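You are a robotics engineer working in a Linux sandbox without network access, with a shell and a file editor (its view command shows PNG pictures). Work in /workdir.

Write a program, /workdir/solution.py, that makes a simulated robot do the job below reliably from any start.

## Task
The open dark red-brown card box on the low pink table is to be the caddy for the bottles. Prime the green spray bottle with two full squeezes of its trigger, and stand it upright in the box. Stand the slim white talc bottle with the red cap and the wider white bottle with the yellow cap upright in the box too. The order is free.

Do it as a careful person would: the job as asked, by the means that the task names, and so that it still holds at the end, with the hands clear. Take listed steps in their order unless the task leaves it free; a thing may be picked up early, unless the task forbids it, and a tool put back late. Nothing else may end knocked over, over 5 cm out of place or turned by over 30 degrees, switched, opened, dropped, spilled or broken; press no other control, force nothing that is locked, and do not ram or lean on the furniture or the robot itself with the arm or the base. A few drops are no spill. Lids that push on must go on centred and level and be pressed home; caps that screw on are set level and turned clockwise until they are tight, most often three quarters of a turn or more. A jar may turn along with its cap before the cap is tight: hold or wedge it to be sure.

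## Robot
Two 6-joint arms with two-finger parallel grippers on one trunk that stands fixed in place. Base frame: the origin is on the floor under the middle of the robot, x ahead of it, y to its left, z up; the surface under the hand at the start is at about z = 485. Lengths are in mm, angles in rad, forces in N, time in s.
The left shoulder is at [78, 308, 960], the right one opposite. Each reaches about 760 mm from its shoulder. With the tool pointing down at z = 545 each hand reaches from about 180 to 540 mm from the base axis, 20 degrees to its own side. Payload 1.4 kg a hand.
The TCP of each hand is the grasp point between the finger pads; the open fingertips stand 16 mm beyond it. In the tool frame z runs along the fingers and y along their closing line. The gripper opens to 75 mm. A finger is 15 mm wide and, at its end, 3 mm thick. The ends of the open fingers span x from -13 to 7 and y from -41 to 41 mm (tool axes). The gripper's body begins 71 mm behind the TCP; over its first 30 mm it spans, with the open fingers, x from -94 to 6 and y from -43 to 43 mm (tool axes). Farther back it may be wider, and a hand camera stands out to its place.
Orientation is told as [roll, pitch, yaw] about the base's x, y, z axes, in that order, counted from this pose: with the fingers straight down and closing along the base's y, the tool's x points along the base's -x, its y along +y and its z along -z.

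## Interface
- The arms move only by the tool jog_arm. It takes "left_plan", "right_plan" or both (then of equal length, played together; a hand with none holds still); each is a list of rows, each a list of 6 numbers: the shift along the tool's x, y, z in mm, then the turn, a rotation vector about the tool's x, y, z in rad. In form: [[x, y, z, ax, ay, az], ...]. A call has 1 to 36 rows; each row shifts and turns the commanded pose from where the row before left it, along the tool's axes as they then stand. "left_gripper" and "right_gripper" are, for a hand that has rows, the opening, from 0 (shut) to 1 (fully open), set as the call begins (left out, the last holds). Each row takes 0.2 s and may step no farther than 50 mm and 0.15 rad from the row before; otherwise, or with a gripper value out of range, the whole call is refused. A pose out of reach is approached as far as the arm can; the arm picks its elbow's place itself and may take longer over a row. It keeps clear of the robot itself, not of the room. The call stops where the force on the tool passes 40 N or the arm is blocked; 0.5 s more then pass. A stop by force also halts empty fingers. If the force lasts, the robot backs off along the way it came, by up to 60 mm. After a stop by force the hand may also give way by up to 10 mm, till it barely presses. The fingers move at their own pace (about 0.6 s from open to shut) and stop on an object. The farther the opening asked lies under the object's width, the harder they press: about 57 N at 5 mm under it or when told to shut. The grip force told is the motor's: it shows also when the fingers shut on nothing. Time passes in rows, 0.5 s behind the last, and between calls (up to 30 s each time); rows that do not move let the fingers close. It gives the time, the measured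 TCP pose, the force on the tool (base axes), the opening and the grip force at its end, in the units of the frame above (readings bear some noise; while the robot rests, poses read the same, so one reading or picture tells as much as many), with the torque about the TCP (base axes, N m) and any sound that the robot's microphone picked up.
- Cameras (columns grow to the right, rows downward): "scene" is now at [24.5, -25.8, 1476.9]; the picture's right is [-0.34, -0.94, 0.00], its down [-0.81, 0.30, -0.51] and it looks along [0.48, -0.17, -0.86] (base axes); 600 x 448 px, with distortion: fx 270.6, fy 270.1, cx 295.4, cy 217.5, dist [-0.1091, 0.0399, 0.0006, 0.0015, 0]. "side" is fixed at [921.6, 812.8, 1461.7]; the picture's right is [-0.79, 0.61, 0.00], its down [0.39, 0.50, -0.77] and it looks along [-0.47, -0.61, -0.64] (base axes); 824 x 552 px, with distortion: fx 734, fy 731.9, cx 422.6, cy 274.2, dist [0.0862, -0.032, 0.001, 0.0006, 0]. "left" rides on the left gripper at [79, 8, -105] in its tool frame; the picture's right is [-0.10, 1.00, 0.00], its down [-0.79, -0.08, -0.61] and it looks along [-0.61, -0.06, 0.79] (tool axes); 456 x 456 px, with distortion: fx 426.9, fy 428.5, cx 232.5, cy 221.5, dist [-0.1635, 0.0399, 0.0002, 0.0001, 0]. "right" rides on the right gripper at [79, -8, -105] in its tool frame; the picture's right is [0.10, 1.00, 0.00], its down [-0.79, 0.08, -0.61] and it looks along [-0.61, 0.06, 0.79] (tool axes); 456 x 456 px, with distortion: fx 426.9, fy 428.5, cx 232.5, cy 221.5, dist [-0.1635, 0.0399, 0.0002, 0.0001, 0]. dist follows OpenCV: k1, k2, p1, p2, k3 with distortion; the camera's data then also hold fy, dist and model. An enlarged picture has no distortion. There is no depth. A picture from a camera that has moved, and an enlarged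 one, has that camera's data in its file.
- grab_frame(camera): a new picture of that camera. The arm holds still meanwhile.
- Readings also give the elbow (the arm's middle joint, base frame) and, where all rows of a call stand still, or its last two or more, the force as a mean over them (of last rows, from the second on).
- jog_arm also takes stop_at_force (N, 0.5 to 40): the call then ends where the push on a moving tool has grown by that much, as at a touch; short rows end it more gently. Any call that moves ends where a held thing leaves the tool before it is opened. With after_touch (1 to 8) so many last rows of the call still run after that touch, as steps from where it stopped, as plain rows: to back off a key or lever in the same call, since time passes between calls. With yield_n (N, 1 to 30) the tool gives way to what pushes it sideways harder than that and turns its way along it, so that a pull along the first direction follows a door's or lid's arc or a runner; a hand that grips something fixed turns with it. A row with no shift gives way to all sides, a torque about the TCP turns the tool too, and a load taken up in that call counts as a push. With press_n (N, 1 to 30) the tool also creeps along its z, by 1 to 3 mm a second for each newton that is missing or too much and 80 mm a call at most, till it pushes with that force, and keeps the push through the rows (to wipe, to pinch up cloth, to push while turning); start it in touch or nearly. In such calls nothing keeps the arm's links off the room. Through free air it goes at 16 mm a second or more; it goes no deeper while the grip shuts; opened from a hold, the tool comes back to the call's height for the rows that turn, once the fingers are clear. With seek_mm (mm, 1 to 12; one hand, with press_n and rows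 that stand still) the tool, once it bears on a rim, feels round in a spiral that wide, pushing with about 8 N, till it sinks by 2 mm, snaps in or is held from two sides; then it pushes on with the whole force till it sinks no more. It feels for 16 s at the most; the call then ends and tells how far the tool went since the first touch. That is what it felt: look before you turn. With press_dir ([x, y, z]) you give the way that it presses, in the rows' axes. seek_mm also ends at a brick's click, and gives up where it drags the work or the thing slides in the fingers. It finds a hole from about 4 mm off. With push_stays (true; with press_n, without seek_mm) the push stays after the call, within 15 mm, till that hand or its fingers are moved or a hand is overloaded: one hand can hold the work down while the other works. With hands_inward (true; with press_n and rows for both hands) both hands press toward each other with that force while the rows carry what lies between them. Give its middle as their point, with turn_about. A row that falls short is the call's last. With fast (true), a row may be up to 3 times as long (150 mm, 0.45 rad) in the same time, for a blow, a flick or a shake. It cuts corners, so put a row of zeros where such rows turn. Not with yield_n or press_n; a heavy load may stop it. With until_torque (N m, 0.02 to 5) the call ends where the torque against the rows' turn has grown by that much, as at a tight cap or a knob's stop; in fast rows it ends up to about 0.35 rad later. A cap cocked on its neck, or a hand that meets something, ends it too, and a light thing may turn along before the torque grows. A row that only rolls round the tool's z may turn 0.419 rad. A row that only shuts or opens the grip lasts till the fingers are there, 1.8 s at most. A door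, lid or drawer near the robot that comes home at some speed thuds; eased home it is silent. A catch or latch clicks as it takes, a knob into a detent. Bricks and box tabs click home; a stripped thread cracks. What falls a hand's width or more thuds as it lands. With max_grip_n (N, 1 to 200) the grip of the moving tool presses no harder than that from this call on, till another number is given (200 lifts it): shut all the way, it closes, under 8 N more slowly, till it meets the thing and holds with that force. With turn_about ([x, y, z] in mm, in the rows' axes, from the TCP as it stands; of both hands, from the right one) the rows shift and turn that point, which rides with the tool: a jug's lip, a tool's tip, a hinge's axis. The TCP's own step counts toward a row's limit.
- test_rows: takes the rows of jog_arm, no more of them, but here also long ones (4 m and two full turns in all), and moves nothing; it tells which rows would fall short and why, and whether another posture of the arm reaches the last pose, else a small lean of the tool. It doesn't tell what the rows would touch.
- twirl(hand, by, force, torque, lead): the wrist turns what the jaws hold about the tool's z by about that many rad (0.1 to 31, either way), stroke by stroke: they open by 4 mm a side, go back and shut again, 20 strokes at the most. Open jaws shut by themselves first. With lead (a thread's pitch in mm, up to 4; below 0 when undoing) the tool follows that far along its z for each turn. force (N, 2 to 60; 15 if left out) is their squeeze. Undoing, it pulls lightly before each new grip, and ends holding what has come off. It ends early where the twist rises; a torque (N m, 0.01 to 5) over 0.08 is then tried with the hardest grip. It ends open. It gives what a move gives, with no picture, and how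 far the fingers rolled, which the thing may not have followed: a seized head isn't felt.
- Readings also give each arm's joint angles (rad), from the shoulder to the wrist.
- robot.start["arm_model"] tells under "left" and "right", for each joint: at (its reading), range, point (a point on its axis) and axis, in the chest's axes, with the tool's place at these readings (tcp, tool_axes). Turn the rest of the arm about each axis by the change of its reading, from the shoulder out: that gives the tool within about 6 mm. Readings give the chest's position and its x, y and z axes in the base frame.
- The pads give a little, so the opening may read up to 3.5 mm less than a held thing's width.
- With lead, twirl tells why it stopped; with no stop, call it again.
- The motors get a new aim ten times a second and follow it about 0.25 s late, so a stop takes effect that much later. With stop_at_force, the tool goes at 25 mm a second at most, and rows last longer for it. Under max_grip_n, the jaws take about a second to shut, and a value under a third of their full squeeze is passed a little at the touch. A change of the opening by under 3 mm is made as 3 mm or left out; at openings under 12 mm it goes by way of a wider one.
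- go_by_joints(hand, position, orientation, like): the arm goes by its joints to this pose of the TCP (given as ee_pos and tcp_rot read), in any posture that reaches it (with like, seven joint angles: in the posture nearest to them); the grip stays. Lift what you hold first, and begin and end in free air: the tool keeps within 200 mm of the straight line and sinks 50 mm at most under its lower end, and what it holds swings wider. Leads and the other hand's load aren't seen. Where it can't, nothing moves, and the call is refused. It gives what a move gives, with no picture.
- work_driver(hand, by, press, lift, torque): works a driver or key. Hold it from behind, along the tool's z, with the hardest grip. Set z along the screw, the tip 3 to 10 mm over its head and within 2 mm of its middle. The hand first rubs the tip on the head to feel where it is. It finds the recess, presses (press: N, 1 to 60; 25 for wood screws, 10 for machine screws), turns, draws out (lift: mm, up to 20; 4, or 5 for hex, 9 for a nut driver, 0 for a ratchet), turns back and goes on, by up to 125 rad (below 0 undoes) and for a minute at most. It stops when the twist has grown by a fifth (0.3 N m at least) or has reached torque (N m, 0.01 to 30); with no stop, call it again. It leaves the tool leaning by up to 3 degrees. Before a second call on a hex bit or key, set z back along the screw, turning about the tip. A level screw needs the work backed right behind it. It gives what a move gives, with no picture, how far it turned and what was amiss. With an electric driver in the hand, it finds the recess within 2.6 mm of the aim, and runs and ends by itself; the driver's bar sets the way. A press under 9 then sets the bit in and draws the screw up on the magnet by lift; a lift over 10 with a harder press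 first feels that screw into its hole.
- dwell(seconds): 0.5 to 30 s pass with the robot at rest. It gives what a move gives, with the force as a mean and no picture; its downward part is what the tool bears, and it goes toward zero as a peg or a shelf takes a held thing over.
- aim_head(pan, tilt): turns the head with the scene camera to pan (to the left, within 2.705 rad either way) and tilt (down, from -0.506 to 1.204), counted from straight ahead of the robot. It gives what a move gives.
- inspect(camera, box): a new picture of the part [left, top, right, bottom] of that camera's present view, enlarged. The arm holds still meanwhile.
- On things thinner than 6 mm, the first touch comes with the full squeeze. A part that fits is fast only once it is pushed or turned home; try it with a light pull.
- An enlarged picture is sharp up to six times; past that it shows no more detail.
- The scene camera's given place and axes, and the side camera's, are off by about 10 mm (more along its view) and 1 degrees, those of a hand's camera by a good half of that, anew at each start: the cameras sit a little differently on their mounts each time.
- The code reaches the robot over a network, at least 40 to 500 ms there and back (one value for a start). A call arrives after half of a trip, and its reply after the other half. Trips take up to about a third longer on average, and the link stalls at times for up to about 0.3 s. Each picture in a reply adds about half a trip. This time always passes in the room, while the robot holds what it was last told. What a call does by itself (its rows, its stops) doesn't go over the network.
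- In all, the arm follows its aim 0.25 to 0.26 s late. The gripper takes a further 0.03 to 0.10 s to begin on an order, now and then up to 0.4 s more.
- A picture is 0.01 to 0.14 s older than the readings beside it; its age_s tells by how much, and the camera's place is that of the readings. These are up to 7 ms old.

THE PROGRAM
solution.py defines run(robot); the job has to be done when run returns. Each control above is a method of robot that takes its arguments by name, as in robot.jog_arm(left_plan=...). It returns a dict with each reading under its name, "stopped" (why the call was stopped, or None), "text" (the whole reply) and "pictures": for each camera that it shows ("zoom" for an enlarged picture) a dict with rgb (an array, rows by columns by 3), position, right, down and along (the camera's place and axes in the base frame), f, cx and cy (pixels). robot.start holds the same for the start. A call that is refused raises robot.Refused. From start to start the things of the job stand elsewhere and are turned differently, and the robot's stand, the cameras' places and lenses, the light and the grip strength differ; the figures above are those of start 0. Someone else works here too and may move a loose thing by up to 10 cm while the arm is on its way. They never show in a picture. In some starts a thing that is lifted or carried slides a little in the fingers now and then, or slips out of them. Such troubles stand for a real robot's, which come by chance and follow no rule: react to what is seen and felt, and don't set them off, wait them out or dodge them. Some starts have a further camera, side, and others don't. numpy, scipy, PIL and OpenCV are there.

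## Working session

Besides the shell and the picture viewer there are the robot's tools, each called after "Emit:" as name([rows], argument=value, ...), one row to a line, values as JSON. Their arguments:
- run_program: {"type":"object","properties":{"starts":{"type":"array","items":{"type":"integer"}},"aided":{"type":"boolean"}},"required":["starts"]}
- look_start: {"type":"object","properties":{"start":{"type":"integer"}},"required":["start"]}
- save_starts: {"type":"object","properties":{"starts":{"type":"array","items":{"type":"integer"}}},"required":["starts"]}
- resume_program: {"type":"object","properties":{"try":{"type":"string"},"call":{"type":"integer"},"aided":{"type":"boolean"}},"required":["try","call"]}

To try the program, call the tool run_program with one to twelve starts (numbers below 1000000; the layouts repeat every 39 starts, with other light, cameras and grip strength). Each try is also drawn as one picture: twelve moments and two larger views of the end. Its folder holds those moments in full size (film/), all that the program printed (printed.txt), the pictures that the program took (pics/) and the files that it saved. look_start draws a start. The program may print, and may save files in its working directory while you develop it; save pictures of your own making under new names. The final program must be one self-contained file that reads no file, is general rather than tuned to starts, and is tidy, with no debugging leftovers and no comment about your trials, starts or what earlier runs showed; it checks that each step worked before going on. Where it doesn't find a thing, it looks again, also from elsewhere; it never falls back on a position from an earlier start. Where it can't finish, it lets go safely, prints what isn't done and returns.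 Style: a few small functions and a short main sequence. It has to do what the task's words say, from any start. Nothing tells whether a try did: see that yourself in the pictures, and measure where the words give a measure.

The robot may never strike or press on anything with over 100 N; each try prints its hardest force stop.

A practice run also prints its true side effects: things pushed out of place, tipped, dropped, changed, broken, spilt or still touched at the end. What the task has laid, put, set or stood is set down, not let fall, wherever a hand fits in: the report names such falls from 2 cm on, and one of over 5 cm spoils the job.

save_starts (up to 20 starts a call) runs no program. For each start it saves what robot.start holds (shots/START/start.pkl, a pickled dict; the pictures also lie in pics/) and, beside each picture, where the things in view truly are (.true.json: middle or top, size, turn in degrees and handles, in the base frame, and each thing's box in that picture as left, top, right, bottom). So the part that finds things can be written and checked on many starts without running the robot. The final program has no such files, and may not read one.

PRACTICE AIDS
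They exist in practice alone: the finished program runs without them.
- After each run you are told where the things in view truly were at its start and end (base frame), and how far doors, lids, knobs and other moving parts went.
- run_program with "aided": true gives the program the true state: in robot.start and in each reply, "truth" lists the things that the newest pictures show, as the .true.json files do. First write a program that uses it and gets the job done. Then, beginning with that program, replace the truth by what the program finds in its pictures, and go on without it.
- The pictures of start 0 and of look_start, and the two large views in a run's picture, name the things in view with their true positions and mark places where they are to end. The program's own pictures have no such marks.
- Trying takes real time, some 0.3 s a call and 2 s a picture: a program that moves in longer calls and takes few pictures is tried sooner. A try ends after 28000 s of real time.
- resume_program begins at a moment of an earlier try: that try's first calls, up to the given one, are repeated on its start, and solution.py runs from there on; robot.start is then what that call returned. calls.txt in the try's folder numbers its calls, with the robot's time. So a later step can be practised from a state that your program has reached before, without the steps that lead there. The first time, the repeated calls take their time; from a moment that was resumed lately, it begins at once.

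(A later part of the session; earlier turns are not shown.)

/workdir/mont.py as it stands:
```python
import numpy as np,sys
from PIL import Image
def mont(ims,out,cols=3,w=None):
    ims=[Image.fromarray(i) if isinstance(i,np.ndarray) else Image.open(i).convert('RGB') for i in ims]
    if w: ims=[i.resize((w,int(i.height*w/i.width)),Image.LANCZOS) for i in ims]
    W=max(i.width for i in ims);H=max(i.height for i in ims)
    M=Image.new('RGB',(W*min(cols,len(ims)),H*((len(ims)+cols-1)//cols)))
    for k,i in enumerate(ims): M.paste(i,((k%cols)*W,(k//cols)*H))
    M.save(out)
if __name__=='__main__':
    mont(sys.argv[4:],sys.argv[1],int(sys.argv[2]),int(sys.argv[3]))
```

Emit:
run_program(starts=[429,447,448,449,450,451,453,454,456,458,460,461], aided=false)

```text
start 429: the program ran to its end; ended at 325 s after 175 calls; force stops 0; side effects: none; picture: runs/036_start429/film.png
truly, at the start (base frame, mm): water spray bottle trigger middle [376.0, 79.0, 665.0], turned to -0.0 degrees (shut 0.0, open 20.0); water spray bottle middle [407.0, 76.0, 597.0], turned -5.0 degrees; gift case top [483.0, -221.0, 489.0], turned -174.0 degrees; talc bottle middle [264.0, -60.0, 538.0], turned 51.0 degrees; micellar water bottle middle [339.0, -115.0, 551.0], turned 30.0 degrees; white silk posy middle [281.0, -320.0, 597.0], turned 45.0 degrees; lid middle [339.0, -115.0, 612.0], turned 30.0 degrees; keepsake box middle [483.0, -221.0, 510.0], turned -174.0 degrees; small vase middle [285.0, -323.0, 533.0], turned 45.0 degrees; talc bottle cap middle [264.0, -60.0, 585.0], turned 51.0 degrees; vacuum flask middle [93.0, -272.0, 596.0], turned 45.0 degrees; bubble tissue box middle [126.0, -493.0, 533.0], turned 42.0 degrees
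truly, at the end (base frame, mm): water spray bottle trigger middle [471.0, -265.0, 669.0], turned to -0.0 degrees (shut 0.0, open 20.0); water spray bottle middle [491.0, -242.0, 601.0], turned 48.0 degrees; gift case top [483.0, -221.0, 489.0], turned -174.0 degrees; talc bottle middle [447.0, -278.0, 542.0], turned -132.0 degrees; micellar water bottle middle [450.0, -182.0, 555.0], turned 17.0 degrees; white silk posy middle [281.0, -320.0, 597.0], turned 45.0 degrees; talc bottle cap middle [447.0, -278.0, 589.0], turned -132.0 degrees; lid middle [450.0, -182.0, 616.0], turned 17.0 degrees; small vase middle [285.0, -323.0, 533.0], turned 45.0 degrees; vacuum flask middle [93.0, -272.0, 596.0], turned 45.0 degrees
truly, parts that move: water spray bottle trigger turns from 0 (shut) to 20 (open) degrees: -0 at the start, -0 to 20 on the way, -0 at the end

start 447: the program ran to its end; ended at 630 s after 327 calls; force stops 0; side effects: none; picture: runs/036_start447/film.png
truly, at the start (base frame, mm): water spray bottle trigger middle [340.0, 236.0, 665.0], turned to -0.0 degrees (shut 0.0, open 20.0); water spray bottle middle [355.0, 209.0, 597.0], turned -61.0 degrees; gift case top [629.0, 13.0, 489.0], turned 171.0 degrees; talc bottle middle [333.0, -47.0, 538.0], turned 125.0 degrees; micellar water bottle middle [254.0, -100.0, 551.0], turned -20.0 degrees; talc bottle cap middle [333.0, -47.0, 585.0], turned 125.0 degrees; white silk posy middle [475.0, -214.0, 597.0], turned 90.0 degrees; lid middle [254.0, -100.0, 612.0], turned -20.0 degrees; flask cap middle [308.0, -313.0, 703.0], turned 90.0 degrees; small vase middle [480.0, -213.0, 533.0], turned 90.0 degrees; vacuum flask middle [308.0, -313.0, 596.0], turned 90.0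 degrees; keepsake box middle [629.0, 13.0, 510.0], turned 171.0 degrees
truly, at the end (base frame, mm): water spray bottle trigger middle [574.0, -24.0, 669.0], turned to -0.0 degrees (shut 0.0, open 20.0); water spray bottle middle [604.0, -29.0, 601.0], turned -11.0 degrees; gift case top [635.0, 13.0, 489.0], turned 169.0 degrees; talc bottle middle [616.0, 68.0, 542.0], turned -177.0 degrees; micellar water bottle middle [679.0, 27.0, 555.0], turned 58.0 degrees; flask cap middle [308.0, -313.0, 703.0], turned 90.0 degrees; vacuum flask middle [308.0, -313.0, 596.0], turned 90.0 degrees; white silk posy middle [475.0, -214.0, 597.0], turned 90.0 degrees; soft handbag middle [481.0, 750.0, 823.0]; bubble tissue box middle [488.0, -445.0, 533.0], turned 87.0 degrees
truly, parts that move: water spray bottle trigger turns from 0 (shut) to 20 (open) degrees: -0 at the start, -0 to 20 on the way, -0 at the end; black compact lid turns from 0 (shut) to 120 (open) degrees: -0 at the start, -0 to -0 on the way, -0 at the end
Trouble: the left arm was stopped: stopped in row 9 (left hand): the held thing left the tool; the commanded pose is now the measured one
Trouble: the left arm was stopped: stopped in row 8 (left hand): the held thing left the tool; the commanded pose is now the measured one

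start 448: the program ran to its end; ended at 684 s after 310 calls; force stops 0; side effects: none; picture: runs/036_start448/film.png
truly, at the start (base frame, mm): water spray bottle trigger middle [477.0, -9.0, 665.0], turned to -0.0 degrees (shut 0.0, open 20.0); water spray bottle middle [466.0, 20.0, 597.0], turned 110.0 degrees; gift case top [658.0, -149.0, 489.0], turned 123.0 degrees; talc bottle middle [402.0, -188.0, 538.0], turned 122.0 degrees; micellar water bottle middle [453.0, -102.0, 551.0], turned 40.0 degrees; flask cap middle [263.0, -263.0, 703.0], turned 45.0 degrees; white silk posy middle [451.0, -310.0, 597.0], turned 45.0 degrees; vacuum flask middle [263.0, -263.0, 596.0], turned 45.0 degrees; talc bottle cap middle [402.0, -188.0, 585.0], turned 122.0 degrees; lid middle [453.0, -102.0, 612.0], turned 40.0 degrees; small vase middle [455.0, -314.0, 533.0], turned 45.0 degrees; bubble tissue box middle [297.0, -484.0, 533.0], turned 42.0 degrees; keepsake box middle [658.0, -149.0, 510.0], turned 123.0 degrees
truly, at the end (base frame, mm): water spray bottle trigger middle [748.0, -172.0, 669.0], turned to -0.0 degrees (shut 0.0, open 20.0); water spray bottle middle [717.0, -169.0, 601.0], turned 174.0 degrees; gift case top [685.0, -180.0, 489.0], turned 127.0 degrees; talc bottle middle [620.0, -161.0, 542.0], turned -178.0 degrees; micellar water bottle middle [674.0, -228.0, 555.0], turned 35.0 degrees; flask cap middle [263.0, -263.0, 703.0], turned 45.0 degrees; white silk posy middle [451.0, -310.0, 597.0], turned 45.0 degrees; vacuum flask middle [263.0, -263.0, 596.0], turned 45.0 degrees; bubble tissue box middle [297.0, -484.0, 533.0], turned 42.0 degrees; small vase middle [455.0, -314.0, 533.0], turned 45.0 degrees
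truly, parts that move: water spray bottle trigger turns from 0 (shut) to 20 (open) degrees: -0 at the start, -0 to 20 on the way, -0 at the end; desk lamp switch slides from 0 (shut) to 2 (open) mm: -0 at the start, -0 to -0 on the way, -0 at the end
Trouble: the right arm was stopped: stopped in row 2 (right hand): the held thing left the tool; the commanded pose is now the measured one
Trouble: the right arm was stopped: stopped in row 7 (right hand): the held thing left the tool; the commanded pose is now the measured one
Trouble: the right arm was stopped: stopped in row 9 (right hand): the held thing left the tool; the commanded pose is now the measured one

start 449: the program ran to its end; ended at 367 s after 187 calls; force stops 0; side effects: none; picture: runs/036_start449/film.png
truly, at the start (base frame, mm): water spray bottle trigger middle [251.0, 353.0, 665.0], turned to -0.0 degrees (shut 0.0, open 20.0); water spray bottle middle [277.0, 369.0, 597.0], turned 31.0 degrees; gift case top [556.0, 96.0, 489.0], turned -123.0 degrees; talc bottle middle [294.0, -96.0, 538.0], turned -6.0 degrees; micellar water bottle middle [255.0, 72.0, 551.0], turned -9.0 degrees; white silk posy middle [425.0, -117.0, 597.0], turned 90.0 degrees; talc bottle cap middle [294.0, -96.0, 585.0], turned -6.0 degrees; flask cap middle [258.0, -216.0, 703.0], turned 90.0 degrees; lid middle [255.0, 72.0, 612.0], turned -9.0 degrees; small vase middle [430.0, -116.0, 533.0], turned 90.0 degrees; vacuum flask middle [258.0, -216.0, 596.0], turned 90.0 degrees; keepsake box middle [556.0, 96.0, 510.0], turned -123.0 degrees; bubble tissue box middle [438.0, -348.0, 533.0], turned 87.0 degrees
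truly, at the end (base frame, mm): water spray bottle trigger middle [552.0, 149.0, 669.0], turned to -0.0 degrees (shut 0.0, open 20.0); water spray bottle middle [536.0, 123.0, 601.0], turned -123.0 degrees; gift case top [556.0, 96.0, 489.0], turned -123.0 degrees; talc bottle middle [588.0, 33.0, 542.0], turned 68.0 degrees; micellar water bottle middle [614.0, 99.0, 555.0], turned 77.0 degrees; flask cap middle [258.0, -216.0, 703.0], turned 90.0 degrees; keepsake box lid middle [418.0, -731.0, 814.0], turned 90.0 degrees; black compact lid middle [180.0, -710.0, 821.0], turned to -0.0 degrees (shut 0.0, open 120.0); powder compact middle [180.0, -710.0, 810.0], turned -170.0 degrees; bubble tissue box middle [438.0, -348.0, 533.0], turned 87.0 degrees; vacuum flask middle [258.0, -216.0, 596.0], turned 90.0 degrees; glitter pot lid middle [391.0, -646.0, 575.0], turned 90.0 degrees; white silk posy middle [425.0, -117.0, 597.0], turned 90.0 degrees; cotton pad packet middle [330.0, -666.0, 570.0], turned 104.0 degrees; face mask sachet middle [338.0, -667.0, 562.0], turned 90.0 degrees; loose powder jar lid middle [486.0, -680.0, 594.0], turned 90.0 degrees
truly, parts that move: water spray bottle trigger turns from 0 (shut) to 20 (open) degrees: -0 at the start, -0 to 20 on the way, -0 at the end; black compact lid turns from 0 (shut) to 120 (open) degrees: -0 at the start, -0 to -0 on the way, -0 at the end

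start 450: the program ran to its end; ended at 440 s after 234 calls; force stops 0; side effects: none; picture: runs/036_start450/film.png
truly, at the start (base frame, mm): water spray bottle trigger middle [414.0, 153.0, 665.0], turned to -0.0 degrees (shut 0.0, open 20.0); water spray bottle middle [430.0, 127.0, 597.0], turned -58.0 degrees; gift case top [568.0, -110.0, 489.0], turned 127.0 degrees; talc bottle middle [301.0, -66.0, 538.0], turned 64.0 degrees; micellar water bottle middle [402.0, -69.0, 551.0], turned 128.0 degrees; white silk posy middle [347.0, -253.0, 597.0], turned 45.0 degrees; lid middle [402.0, -69.0, 612.0], turned 128.0 degrees; small vase middle [351.0, -257.0, 533.0], turned 45.0 degrees; flask cap middle [159.0, -206.0, 703.0], turned 45.0 degrees; talc bottle cap middle [301.0, -66.0, 585.0], turned 64.0 degrees; vacuum flask middle [159.0, -206.0, 596.0], turned 45.0 degrees; keepsake box middle [568.0, -110.0, 510.0], turned 127.0 degrees; bubble tissue box middle [193.0, -426.0, 533.0], turned 42.0 degrees
truly, at the end (base frame, mm): water spray bottle trigger middle [583.0, -75.0, 669.0], turned to -0.0 degrees (shut 0.0, open 20.0); water spray bottle middle [558.0, -93.0, 601.0], turned -144.0 degrees; gift case top [568.0, -110.0, 489.0], turned 127.0 degrees; talc bottle middle [557.0, -173.0, 542.0], turned 91.0 degrees; micellar water bottle middle [627.0, -112.0, 555.0], turned 174.0 degrees; white silk posy middle [347.0, -253.0, 597.0], turned 45.0 degrees; flask cap middle [159.0, -206.0, 703.0], turned 45.0 degrees; bubble tissue box middle [193.0, -426.0, 533.0], turned 42.0 degrees; small vase middle [351.0, -257.0, 533.0], turned 45.0 degrees; vacuum flask middle [159.0, -206.0, 596.0], turned 45.0 degrees
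truly, parts that move: water spray bottle trigger turns from 0 (shut) to 20 (open) degrees: -0 at the start, -0 to 20 on the way, -0 at the end

start 451: the program ran to its end; ended at 449 s after 228 calls; force stops 0; side effects: none; picture: runs/036_start451/film.png
truly, at the start (base frame, mm): water spray bottle trigger middle [582.0, 115.0, 665.0], turned to -0.0 degrees (shut 0.0, open 20.0); water spray bottle middle [608.0, 129.0, 597.0], turned 28.0 degrees; gift case top [661.0, -67.0, 489.0], turned -82.0 degrees; talc bottle middle [440.0, 7.0, 538.0], turned 73.0 degrees; micellar water bottle middle [506.0, 70.0, 551.0], turned 35.0 degrees; flask cap middle [296.0, -140.0, 703.0], turned 45.0 degrees; white silk posy middle [484.0, -188.0, 597.0], turned 45.0 degrees; vacuum flask middle [296.0, -140.0, 596.0], turned 45.0 degrees; talc bottle cap middle [440.0, 7.0, 585.0], turned 73.0 degrees; small vase middle [488.0, -191.0, 533.0], turned 45.0 degrees; lid middle [506.0, 70.0, 612.0], turned 35.0 degrees; bubble tissue box middle [329.0, -361.0, 533.0], turned 42.0 degrees; keepsake box middle [661.0, -67.0, 510.0], turned -82.0 degrees
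truly, at the end (base frame, mm): water spray bottle trigger middle [604.0, -80.0, 669.0], turned to -0.0 degrees (shut 0.0, open 20.0); water spray bottle middle [634.0, -87.0, 601.0], turned -14.0 degrees; gift case top [661.0, -67.0, 489.0], turned -82.0 degrees; talc bottle middle [615.0, -33.0, 542.0], turned 92.0 degrees; micellar water bottle middle [689.0, -47.0, 555.0], turned 5.0 degrees; flask cap middle [296.0, -140.0, 703.0], turned 45.0 degrees; white silk posy middle [484.0, -188.0, 597.0], turned 45.0 degrees; bubble tissue box middle [329.0, -361.0, 533.0], turned 42.0 degrees; vacuum flask middle [296.0, -140.0, 596.0], turned 45.0 degrees
truly, parts that move: water spray bottle trigger turns from 0 (shut) to 20 (open) degrees: -0 at the start, -0 to 20 on the way, -0 at the end

start 453: the program ran to its end; ended at 437 s after 225 calls; force stops 0; side effects: none; picture: runs/036_start453/film.png
truly, at the start (base frame, mm): water spray bottle trigger middle [599.0, 180.0, 665.0], turned to -0.0 degrees (shut 0.0, open 20.0); water spray bottle middle [571.0, 192.0, 597.0], turned 156.0 degrees; gift case top [606.0, -117.0, 489.0], turned 176.0 degrees; talc bottle middle [301.0, 66.0, 538.0], turned -39.0 degrees; micellar water bottle middle [425.0, -63.0, 551.0], turned -169.0 degrees; white silk posy middle [361.0, -240.0, 597.0], turned 45.0 degrees; lid middle [425.0, -63.0, 612.0], turned -169.0 degrees; talc bottle cap middle [301.0, 66.0, 585.0], turned -39.0 degrees; flask cap middle [172.0, -192.0, 703.0], turned 45.0 degrees; small vase middle [365.0, -243.0, 533.0], turned 45.0 degrees; keepsake box middle [606.0, -117.0, 510.0], turned 176.0 degrees; bubble tissue box middle [206.0, -413.0, 533.0], turned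 42.0 degrees
truly, at the end (base frame, mm): water spray bottle trigger middle [668.0, -77.0, 669.0], turned to -0.0 degrees (shut 0.0, open 20.0); water spray bottle middle [644.0, -97.0, 601.0], turned -140.0 degrees; gift case top [606.0, -117.0, 489.0], turned 176.0 degrees; talc bottle middle [576.0, -72.0, 542.0], turned -166.0 degrees; micellar water bottle middle [568.0, -154.0, 555.0], turned -174.0 degrees; white silk posy middle [361.0, -240.0, 597.0], turned 45.0 degrees; flask cap middle [172.0, -192.0, 703.0], turned 45.0 degrees; bubble tissue box middle [206.0, -413.0, 533.0], turned 42.0 degrees; small vase middle [365.0, -243.0, 533.0], turned 45.0 degrees
truly, parts that move: water spray bottle trigger turns from 0 (shut) to 20 (open) degrees: -0 at the start, -0 to 20 on the way, -0 at the end

start 454: the program ran to its end; ended at 497 s after 247 calls; force stops 0; side effects: none; picture: runs/036_start454/film.png
truly, at the start (base frame, mm): water spray bottle trigger middle [448.0, 186.0, 665.0], turned to -0.0 degrees (shut 0.0, open 20.0); water spray bottle middle [474.0, 203.0, 597.0], turned 32.0 degrees; gift case top [643.0, -23.0, 489.0], turned 86.0 degrees; talc bottle middle [231.0, -23.0, 538.0], turned 66.0 degrees; micellar water bottle middle [395.0, 49.0, 551.0], turned 16.0 degrees; white silk posy middle [417.0, -183.0, 597.0], turned 45.0 degrees; flask cap middle [229.0, -136.0, 703.0], turned 45.0 degrees; lid middle [395.0, 49.0, 612.0], turned 16.0 degrees; vacuum flask middle [229.0, -136.0, 596.0], turned 45.0 degrees; small vase middle [421.0, -187.0, 533.0], turned 45.0 degrees; talc bottle cap middle [231.0, -23.0, 585.0], turned 66.0 degrees; bubble tissue box middle [263.0, -356.0, 533.0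], turned 42.0 degrees; keepsake box middle [643.0, -23.0, 510.0], turned 86.0 degrees
truly, at the end (base frame, mm): water spray bottle trigger middle [626.0, -37.0, 669.0], turned to -0.0 degrees (shut 0.0, open 20.0); water spray bottle middle [657.0, -39.0, 601.0], turned -4.0 degrees; gift case top [643.0, -23.0, 489.0], turned 86.0 degrees; talc bottle middle [599.0, -69.0, 542.0], turned 158.0 degrees; micellar water bottle middle [609.0, 11.0, 555.0], turned 51.0 degrees; flask cap middle [229.0, -136.0, 703.0], turned 45.0 degrees; white silk posy middle [417.0, -183.0, 597.0], turned 45.0 degrees; bubble tissue box middle [263.0, -356.0, 533.0], turned 42.0 degrees; vacuum flask middle [229.0, -136.0, 596.0], turned 45.0 degrees
truly, parts that move: water spray bottle trigger turns from 0 (shut) to 20 (open) degrees: -0 at the start, -0 to 20 on the way, -0 at the end

start 456: the program ran to its end; ended at 630 s after 342 calls; force stops 0; side effects: none; picture: runs/036_start456/film.png
truly, at the start (base frame, mm): water spray bottle trigger middle [366.0, 236.0, 665.0], turned to -0.0 degrees (shut 0.0, open 20.0); water spray bottle middle [375.0, 206.0, 597.0], turned -73.0 degrees; gift case top [612.0, 46.0, 489.0], turned -49.0 degrees; talc bottle middle [296.0, -103.0, 538.0], turned 57.0 degrees; micellar water bottle middle [410.0, 105.0, 551.0], turned 3.0 degrees; lid middle [410.0, 105.0, 612.0], turned 3.0 degrees; talc bottle cap middle [296.0, -103.0, 585.0], turned 57.0 degrees; flask cap middle [358.0, -324.0, 703.0], turned 90.0 degrees; white silk posy middle [525.0, -225.0, 597.0], turned 90.0 degrees; vacuum flask middle [358.0, -324.0, 596.0], turned 90.0 degrees; small vase middle [530.0, -224.0, 533.0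], turned 90.0 degrees; keepsake box middle [612.0, 46.0, 510.0], turned -49.0 degrees
truly, at the end (base frame, mm): water spray bottle trigger middle [610.0, 64.0, 669.0], turned to -0.0 degrees (shut 0.0, open 20.0); water spray bottle middle [638.0, 51.0, 601.0], turned -26.0 degrees; gift case top [612.0, 46.0, 489.0], turned -49.0 degrees; talc bottle middle [612.0, -14.0, 542.0], turned -11.0 degrees; micellar water bottle middle [568.0, 49.0, 555.0], turned -53.0 degrees; flask cap middle [358.0, -324.0, 703.0], turned 90.0 degrees; vacuum flask middle [358.0, -324.0, 596.0], turned 90.0 degrees; soft handbag middle [531.0, 700.0, 823.0]; white silk posy middle [525.0, -225.0, 597.0], turned 90.0 degrees; pink shoulder strap middle [612.0, 698.0, 782.0]; bubble tissue box middle [538.0, -456.0, 533.0], turned 87.0 degrees
truly, parts that move: water spray bottle trigger turns from 0 (shut) to 20 (open) degrees: -0 at the start, -0 to 20 on the way, -0 at the end
Trouble: the left arm was stopped: stopped in row 7 (left hand): the held thing left the tool; the commanded pose is now the measured one
Trouble: the left arm was stopped: stopped in row 7 (left hand): the held thing left the tool; the commanded pose is now the measured one
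Trouble: the right arm was stopped: stopped in row 7 (right hand): the held thing left the tool; the commanded pose is now the measured one

start 458: the program ran to its end; ended at 406 s after 202 calls; force stops 0; side effects: none; picture: runs/036_start458/film.png
truly, at the start (base frame, mm): water spray bottle trigger middle [628.0, 172.0, 665.0], turned to -0.0 degrees (shut 0.0, open 20.0); water spray bottle middle [626.0, 141.0, 597.0], turned -94.0 degrees; gift case top [532.0, 10.0, 489.0], turned -136.0 degrees; talc bottle middle [270.0, -54.0, 538.0], turned 124.0 degrees; micellar water bottle middle [389.0, 83.0, 551.0], turned -174.0 degrees; white silk posy middle [411.0, -189.0, 597.0], turned 45.0 degrees; lid middle [389.0, 83.0, 612.0], turned -174.0 degrees; flask cap middle [223.0, -141.0, 703.0], turned 45.0 degrees; small vase middle [416.0, -192.0, 533.0], turned 45.0 degrees; talc bottle cap middle [270.0, -54.0, 585.0], turned 124.0 degrees; vacuum flask middle [223.0, -141.0, 596.0], turned 45.0 degrees; keepsake box middle [532.0, 10.0, 510.0], turned -136.0 degrees; bubble tissue box middle [257.0, -362.0, 533.0], turned 42.0 degrees
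truly, at the end (base frame, mm): water spray bottle trigger middle [587.0, 21.0, 669.0], turned to -0.0 degrees (shut 0.0, open 20.0); water spray bottle middle [566.0, -2.0, 601.0], turned -132.0 degrees; gift case top [532.0, 10.0, 489.0], turned -136.0 degrees; talc bottle middle [538.0, 56.0, 542.0], turned -167.0 degrees; micellar water bottle middle [482.0, 12.0, 555.0], turned 129.0 degrees; white silk posy middle [411.0, -189.0, 597.0], turned 45.0 degrees; flask cap middle [223.0, -141.0, 703.0], turned 45.0 degrees; bubble tissue box middle [257.0, -362.0, 533.0], turned 42.0 degrees
truly, parts that move: water spray bottle trigger turns from 0 (shut) to 20 (open) degrees: -0 at the start, -0 to 20 on the way, -0 at the end

start 460: the program ran to its end; ended at 567 s after 284 calls; force stops 0; side effects: none; picture: runs/036_start460/film.png
truly, at the start (base frame, mm): water spray bottle trigger middle [622.0, 71.0, 665.0], turned to -0.0 degrees (shut 0.0, open 20.0); water spray bottle middle [624.0, 102.0, 597.0], turned 86.0 degrees; gift case top [626.0, -185.0, 489.0], turned -100.0 degrees; talc bottle middle [245.0, -134.0, 538.0], turned 58.0 degrees; micellar water bottle middle [341.0, 41.0, 551.0], turned 82.0 degrees; white silk posy middle [392.0, -251.0, 597.0], turned 45.0 degrees; flask cap middle [204.0, -204.0, 703.0], turned 45.0 degrees; lid middle [341.0, 41.0, 612.0], turned 82.0 degrees; talc bottle cap middle [245.0, -134.0, 585.0], turned 58.0 degrees; vacuum flask middle [204.0, -204.0, 596.0], turned 45.0 degrees; small vase middle [396.0, -255.0, 533.0], turned 45.0 degrees; bubble tissue box middle [237.0, -424.0, 533.0], turned 42.0 degrees; keepsake box middle [626.0, -185.0, 510.0], turned -100.0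 degrees
truly, at the end (base frame, mm): water spray bottle trigger middle [658.0, -207.0, 669.0], turned to -0.0 degrees (shut 0.0, open 20.0); water spray bottle middle [686.0, -219.0, 601.0], turned -23.0 degrees; gift case top [670.0, -201.0, 489.0], turned -92.0 degrees; talc bottle middle [630.0, -249.0, 542.0], turned 127.0 degrees; micellar water bottle middle [638.0, -164.0, 555.0], turned -2.0 degrees; flask cap middle [204.0, -204.0, 703.0], turned 45.0 degrees; white silk posy middle [392.0, -251.0, 597.0], turned 45.0 degrees; bubble tissue box middle [237.0, -424.0, 533.0], turned 42.0 degrees; vacuum flask middle [204.0, -204.0, 596.0], turned 45.0 degrees; small vase middle [396.0, -255.0, 533.0], turned 45.0 degrees
truly, parts that move: water spray bottle trigger turns from 0 (shut) to 20 (open) degrees: -0 at the start, -0 to 20 on the way, -0 at the end
Trouble: the box isn't where it was

start 461: the program ran to its end; ended at 466 s after 232 calls; force stops 0; side effects: none; picture: runs/036_start461/film.png
truly, at the start (base frame, mm): water spray bottle trigger middle [662.0, 26.0, 665.0], turned to -0.0 degrees (shut 0.0, open 20.0); water spray bottle middle [662.0, 56.0, 597.0], turned 90.0 degrees; gift case top [657.0, -183.0, 489.0], turned -37.0 degrees; talc bottle middle [298.0, -30.0, 538.0], turned 178.0 degrees; micellar water bottle middle [477.0, 68.0, 551.0], turned 39.0 degrees; white silk posy middle [414.0, -258.0, 597.0], turned 45.0 degrees; flask cap middle [226.0, -210.0, 703.0], turned 45.0 degrees; lid middle [477.0, 68.0, 612.0], turned 39.0 degrees; talc bottle cap middle [298.0, -30.0, 585.0], turned 178.0 degrees; vacuum flask middle [226.0, -210.0, 596.0], turned 45.0 degrees; small vase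 middle [418.0, -261.0, 533.0], turned 45.0 degrees; bubble tissue box middle [259.0, -431.0, 533.0], turned 42.0 degrees; keepsake box middle [657.0, -183.0, 510.0], turned -37.0 degrees
truly, at the end (base frame, mm): water spray bottle trigger middle [624.0, -155.0, 669.0], turned to -0.0 degrees (shut 0.0, open 20.0); water spray bottle middle [654.0, -162.0, 601.0], turned -13.0 degrees; gift case top [657.0, -183.0, 489.0], turned -37.0 degrees; talc bottle middle [598.0, -200.0, 542.0], turned -8.0 degrees; micellar water bottle middle [664.0, -236.0, 555.0], turned -42.0 degrees; flask cap middle [226.0, -210.0, 703.0], turned 45.0 degrees; white silk posy middle [414.0, -258.0, 597.0], turned 45.0 degrees; bubble tissue box middle [259.0, -431.0, 533.0], turned 42.0 degrees; vacuum flask middle [226.0, -210.0, 596.0], turned 45.0 degrees; small vase middle [418.0, -261.0, 533.0], turned 45.0 degrees
truly, parts that move: water spray bottle trigger turns from 0 (shut) to 20 (open) degrees: -0 at the start, -0 to 20 on the way, -0 at the end
```

```bash
cd /workdir; ls runs | tail -20; ls runs/036_start448 runs/036_start460; cat runs/036_start448/printed.txt | tail -30; echo ----; cat runs/036_start460/printed.txt | tail -30
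```

```text
035_start397
035_start398
035_start399
035_start401
035_start402
035_start404
035_start405
035_start406
036_start429
036_start447
036_start448
036_start449
036_start450
036_start451
036_start453
036_start454
036_start456
036_start458
036_start460
036_start461
runs/036_start448:
calls.txt
film
film.png
pics
printed.txt
solution.py

runs/036_start460:
calls.txt
film
film.png
pics
printed.txt
solution.py
Trouble: the right arm was stopped: stopped in row 2 (right hand): the held thing left the tool; the commanded pose is now the measured one
Trouble: the right arm was stopped: stopped in row 7 (right hand): the held thing left the tool; the commanded pose is now the measured one
Trouble: the right arm was stopped: stopped in row 9 (right hand): the held thing left the tool; the commanded pose is now the measured one
----
Trouble: the box isn't where it was
```

View /workdir/runs/036_start460/film.png

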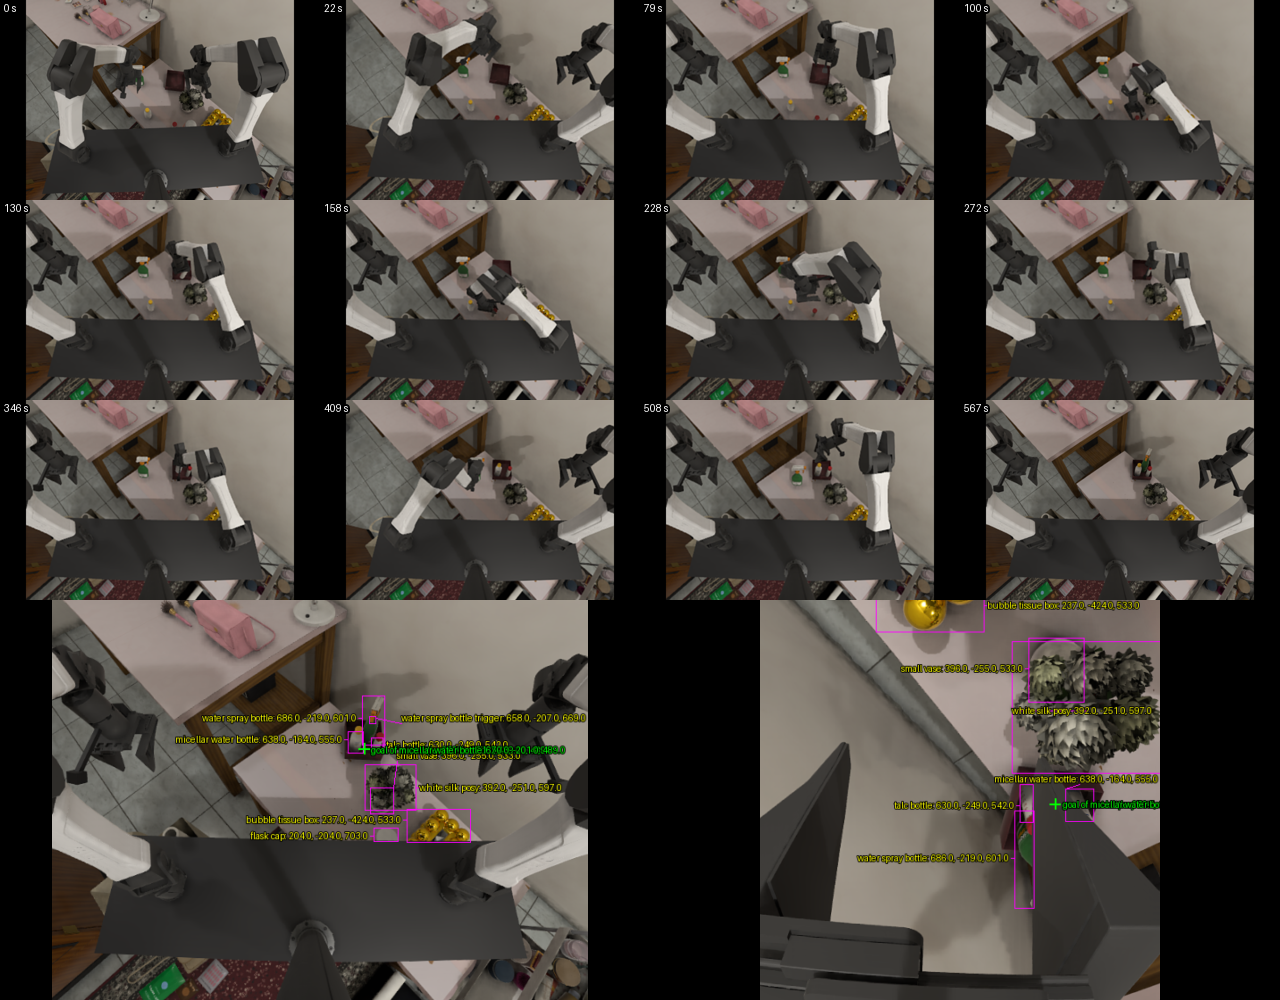

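```bash
cd /workdir; ls runs/036_start460/pics | grep png | tr '\n' ' '; echo; ls runs/036_start460/film; cut -c1-150 runs/036_start460/calls.txt | head -90; cat vv.py
```

```text
000_left.png 000_right.png 000_scene.png 000_side.png 010_zoom.png 014_left.png 021_right.png 026_right.png 028_right.png 030_right.png 031_right.png 035_right.png 040_right.png 043_right.png 047_right.png 060_right.png 064_right.png 067_right.png 092_right.png 097_zoom.png 101_right.png 102_right.png 107_right.png 113_right.png 118_right.png 121_right.png 131_right.png 149_right.png 154_zoom.png 158_right.png 160_right.png 162_right.png 166_right.png 176_right.png 192_right.png 197_zoom.png 200_left.png 205_left.png 208_left.png 216_left.png 236_left.png 242_zoom.png 245_right.png 247_right.png 252_right.png 259_right.png 263_right.png 274_zoom.png 276_right.png 278_right.png 285_right.png 291_right.png 302_right.png 316_right.png 321_zoom.png 
00_0s.png
01_22s.png
02_79s.png
03_100s.png
04_130s.png
05_158s.png
06_228s.png
07_272s.png
08_346s.png
09_409s.png
10_508s.png
11_567s.png
1 3.6 s jog_arm
2 6.8 s jog_arm
3 8.0 s jog_arm
4 11.1 s jog_arm
5 13.5 s jog_arm
6 14.7 s jog_arm
7 15.9 s aim_head
8 16.0 s inspect
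9 21.7 s jog_arm
10 23.9 s jog_arm
11 24.1 s grab_frame
12 26.6 s jog_arm
13 31.6 s jog_arm
14 35.4 s jog_arm
15 36.7 s jog_arm
16 36.8 s grab_frame
17 38.2 s jog_arm
18 39.2 s jog_arm
19 42.0 s jog_arm
20 42.1 s grab_frame
21 44.1 s jog_arm
22 44.2 s grab_frame
23 46.2 s jog_arm
24 46.3 s grab_frame
25 46.6 s grab_frame
26 79.2 s jog_arm
27 80.3 s jog_arm
28 80.4 s grab_frame
29 81.9 s jog_arm
30 86.5 s jog_arm
31 88.3 s jog_arm
32 88.5 s grab_frame
33 93.3 s jog_arm
34 93.4 s grab_frame
35 95.2 s jog_arm
36 97.3 s jog_arm
37 98.1 s jog_arm
38 98.3 s grab_frame
39 100.0 s jog_arm
40 102.6 s jog_arm
41 103.4 s jog_arm
42 106.0 s jog_arm
43 117.1 s jog_arm
44 120.7 s jog_arm
45 123.5 s jog_arm
46 124.6 s jog_arm
47 124.7 s grab_frame
48 127.9 s jog_arm
49 130.3 s jog_arm
50 130.5 s grab_frame
51 132.7 s jog_arm
52 134.5 s jog_arm
53 134.6 s grab_frame
54 141.7 s jog_arm
55 142.5 s jog_arm
56 144.2 s jog_arm
57 145.1 s jog_arm
58 146.1 s jog_arm
59 147.1 s jog_arm
60 148.1 s jog_arm
61 149.1 s jog_arm
62 150.2 s jog_arm
63 151.2 s jog_arm
64 152.0 s jog_arm
65 152.9 s jog_arm
66 153.7 s jog_arm
67 154.5 s jog_arm
68 155.4 s jog_arm
69 156.2 s jog_arm
70 157.0 s jog_arm
71 158.5 s jog_arm
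72 160.1 s jog_arm
73 163.4 s jog_arm
74 165.0 s jog_arm
75 165.1 s grab_frame
76 167.5 s jog_arm
77 171.8 s jog_arm
78 172.9 s aim_head
79 173.0 s inspect
80 179.1 s jog_arm
81 181.1 s jog_arm
82 181.3 s grab_frame
83 181.8 s grab_frame
84 213.7 s jog_arm
85 218.8 s jog_arm
86 220.0 s jog_arm
87 220.1 s grab_frame
88 221.8 s jog_arm
89 222.7 s jog_arm
90 227.7 s jog_arm
import sys,glob
from mont import mont
w=int(sys.argv[1]);fs=[]
for a in sys.argv[2:]:
    r,s,idx=a.split(':')
    for i in eval('[%s]'%idx.replace('-',',')) if '-' not in idx else range(int(idx.split('-')[0]),int(idx.split('-')[1])+1):
        fs+=glob.glob('runs/%03d_start%s/v%02d.jpg'%(int(r),s,i))
mont(fs,'pics/z.png',max(1,min(len(fs),1800//w)),w)
```

```bash
cd /workdir; cat mont.py; python - <<'E'
from mont import mont
import glob
fs=sorted(glob.glob('runs/036_start460/pics/*zoom.png'))
mont(fs,'pics/z.png',4,450)
fs=['runs/036_start460/pics/%s.png'%n for n in '000_scene 021_right 026_right 028_right 030_right 031_right 035_right 060_right 064_right 067_right 092_right 101_right'.split()]
mont(fs,'pics/z2.png',4,400)
E
```

```text
import numpy as np,sys
from PIL import Image
def mont(ims,out,cols=3,w=None):
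    ims=[Image.fromarray(i) if isinstance(i,np.ndarray) else Image.open(i).convert('RGB') for i in ims]
    if w: ims=[i.resize((w,int(i.height*w/i.width)),Image.LANCZOS) for i in ims]
    W=max(i.width for i in ims);H=max(i.height for i in ims)
    M=Image.new('RGB',(W*min(cols,len(ims)),H*((len(ims)+cols-1)//cols)))
    for k,i in enumerate(ims): M.paste(i,((k%cols)*W,(k//cols)*H))
    M.save(out)
if __name__=='__main__':
    mont(sys.argv[4:],sys.argv[1],int(sys.argv[2]),int(sys.argv[3]))
```

View /workdir/pics/z.png

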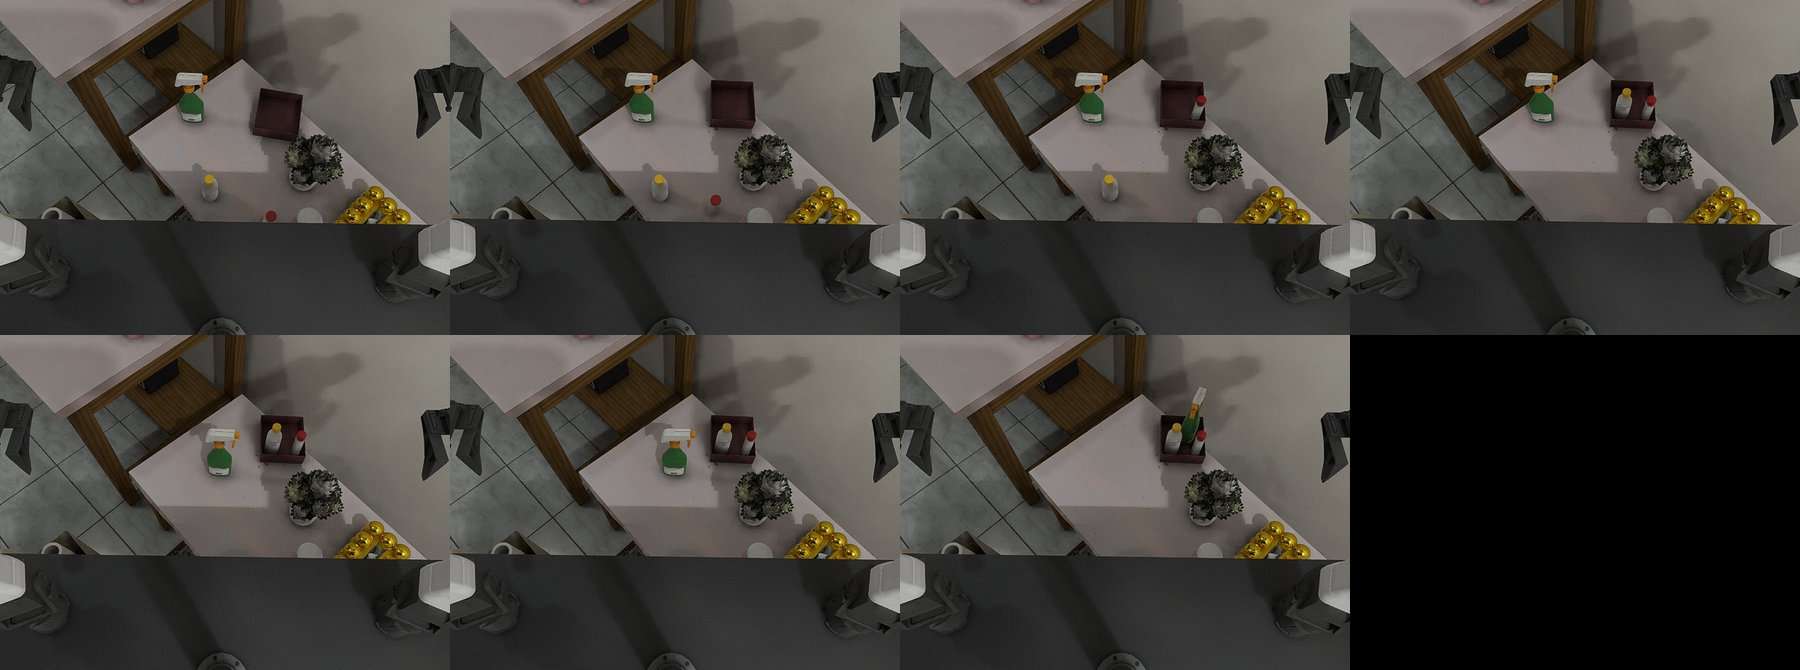

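View /workdir/pics/z2.png

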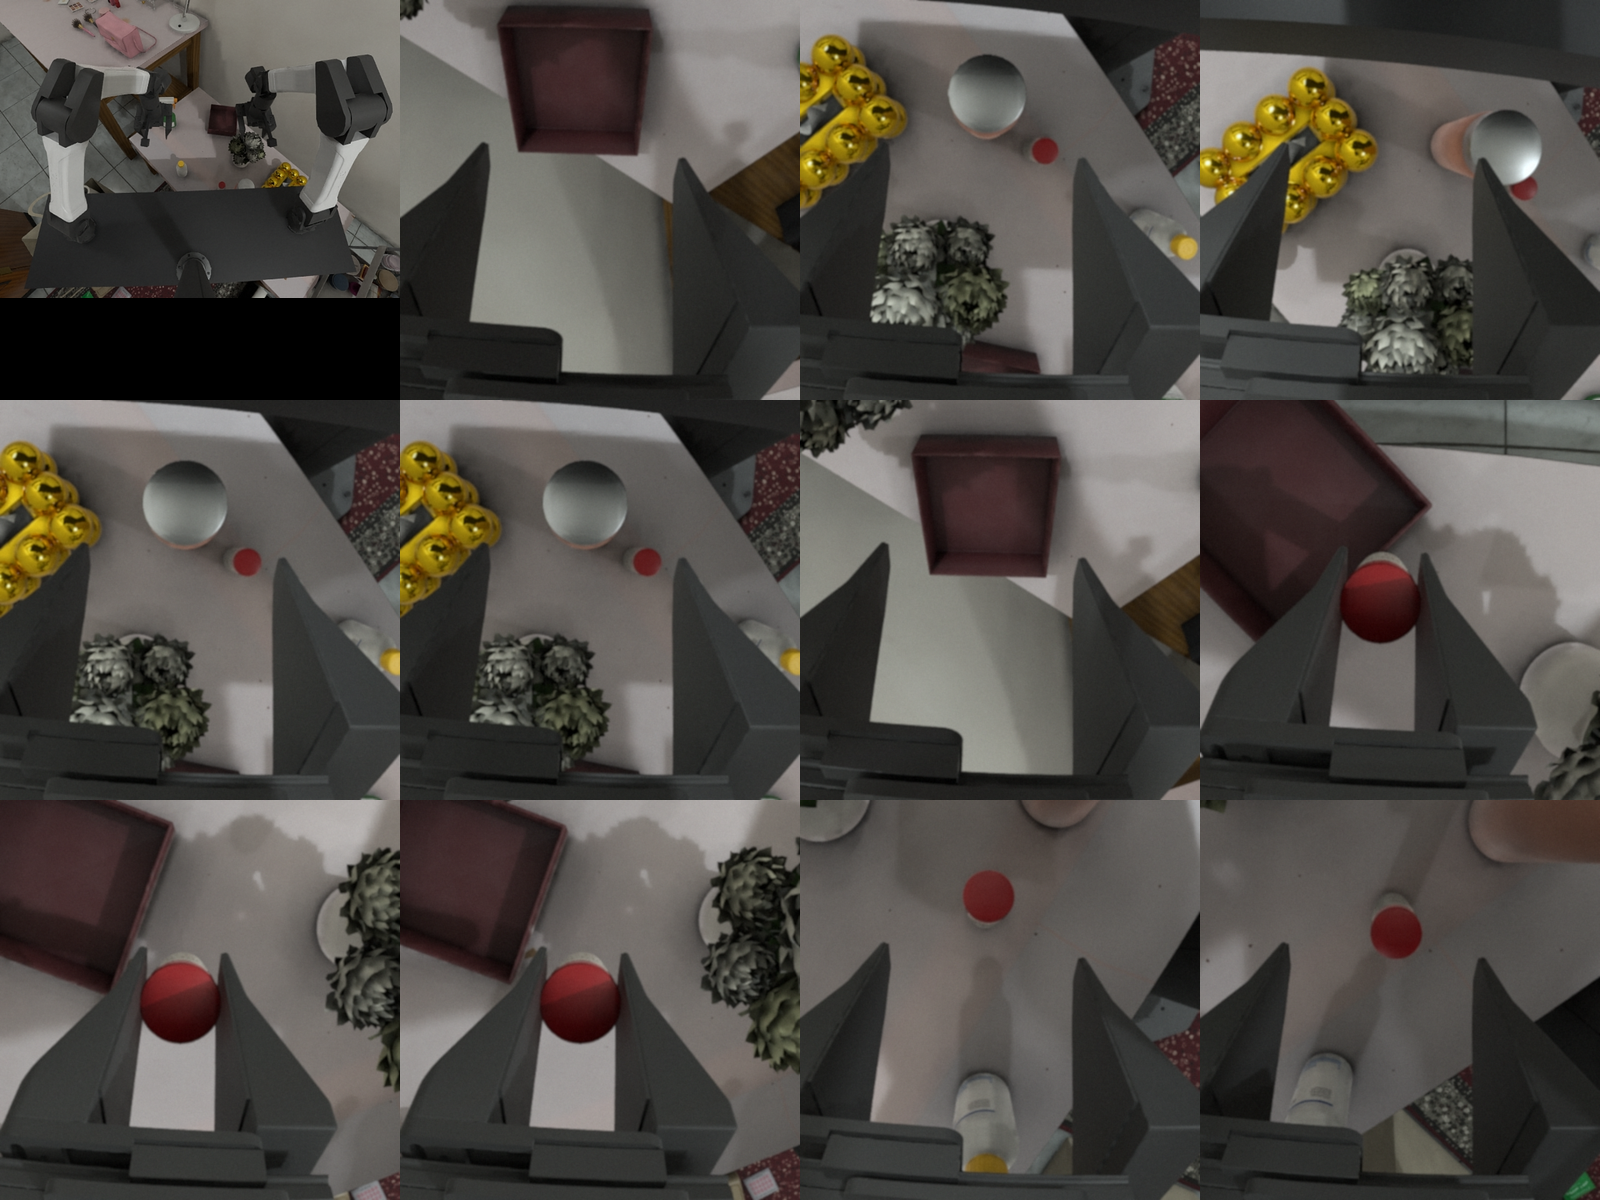

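```bash
cd /workdir; ls runs/036_start448/pics | grep png | tr '\n' ' '; python - <<'E'
from mont import mont
import glob
fs=sorted(glob.glob('runs/036_start448/pics/*zoom.png'))
mont(fs,'pics/z.png',4,450)
E
```

```text
000_left.png 000_right.png 000_scene.png 000_side.png 011_zoom.png 015_left.png 024_right.png 027_right.png 030_right.png 035_right.png 039_right.png 051_right.png 070_right.png 077_zoom.png 081_right.png 087_right.png 093_right.png 096_right.png 106_right.png 118_right.png 139_right.png 144_zoom.png 146_right.png 150_right.png 153_right.png 169_zoom.png 171_right.png 173_right.png 174_right.png 177_right.png 179_right.png 183_right.png 198_zoom.png 200_right.png 202_right.png 203_right.png 207_right.png 210_right.png 213_right.png 221_right.png 238_right.png 242_zoom.png 245_right.png 251_right.png 255_right.png 264_right.png 268_right.png 279_zoom.png 281_right.png 283_right.png 288_right.png 292_right.png 306_zoom.png 308_right.png 310_right.png 311_right.png 313_right.png 315_right.png 321_right.png 325_right.png 334_right.png 351_right.png 355_zoom.png 
```

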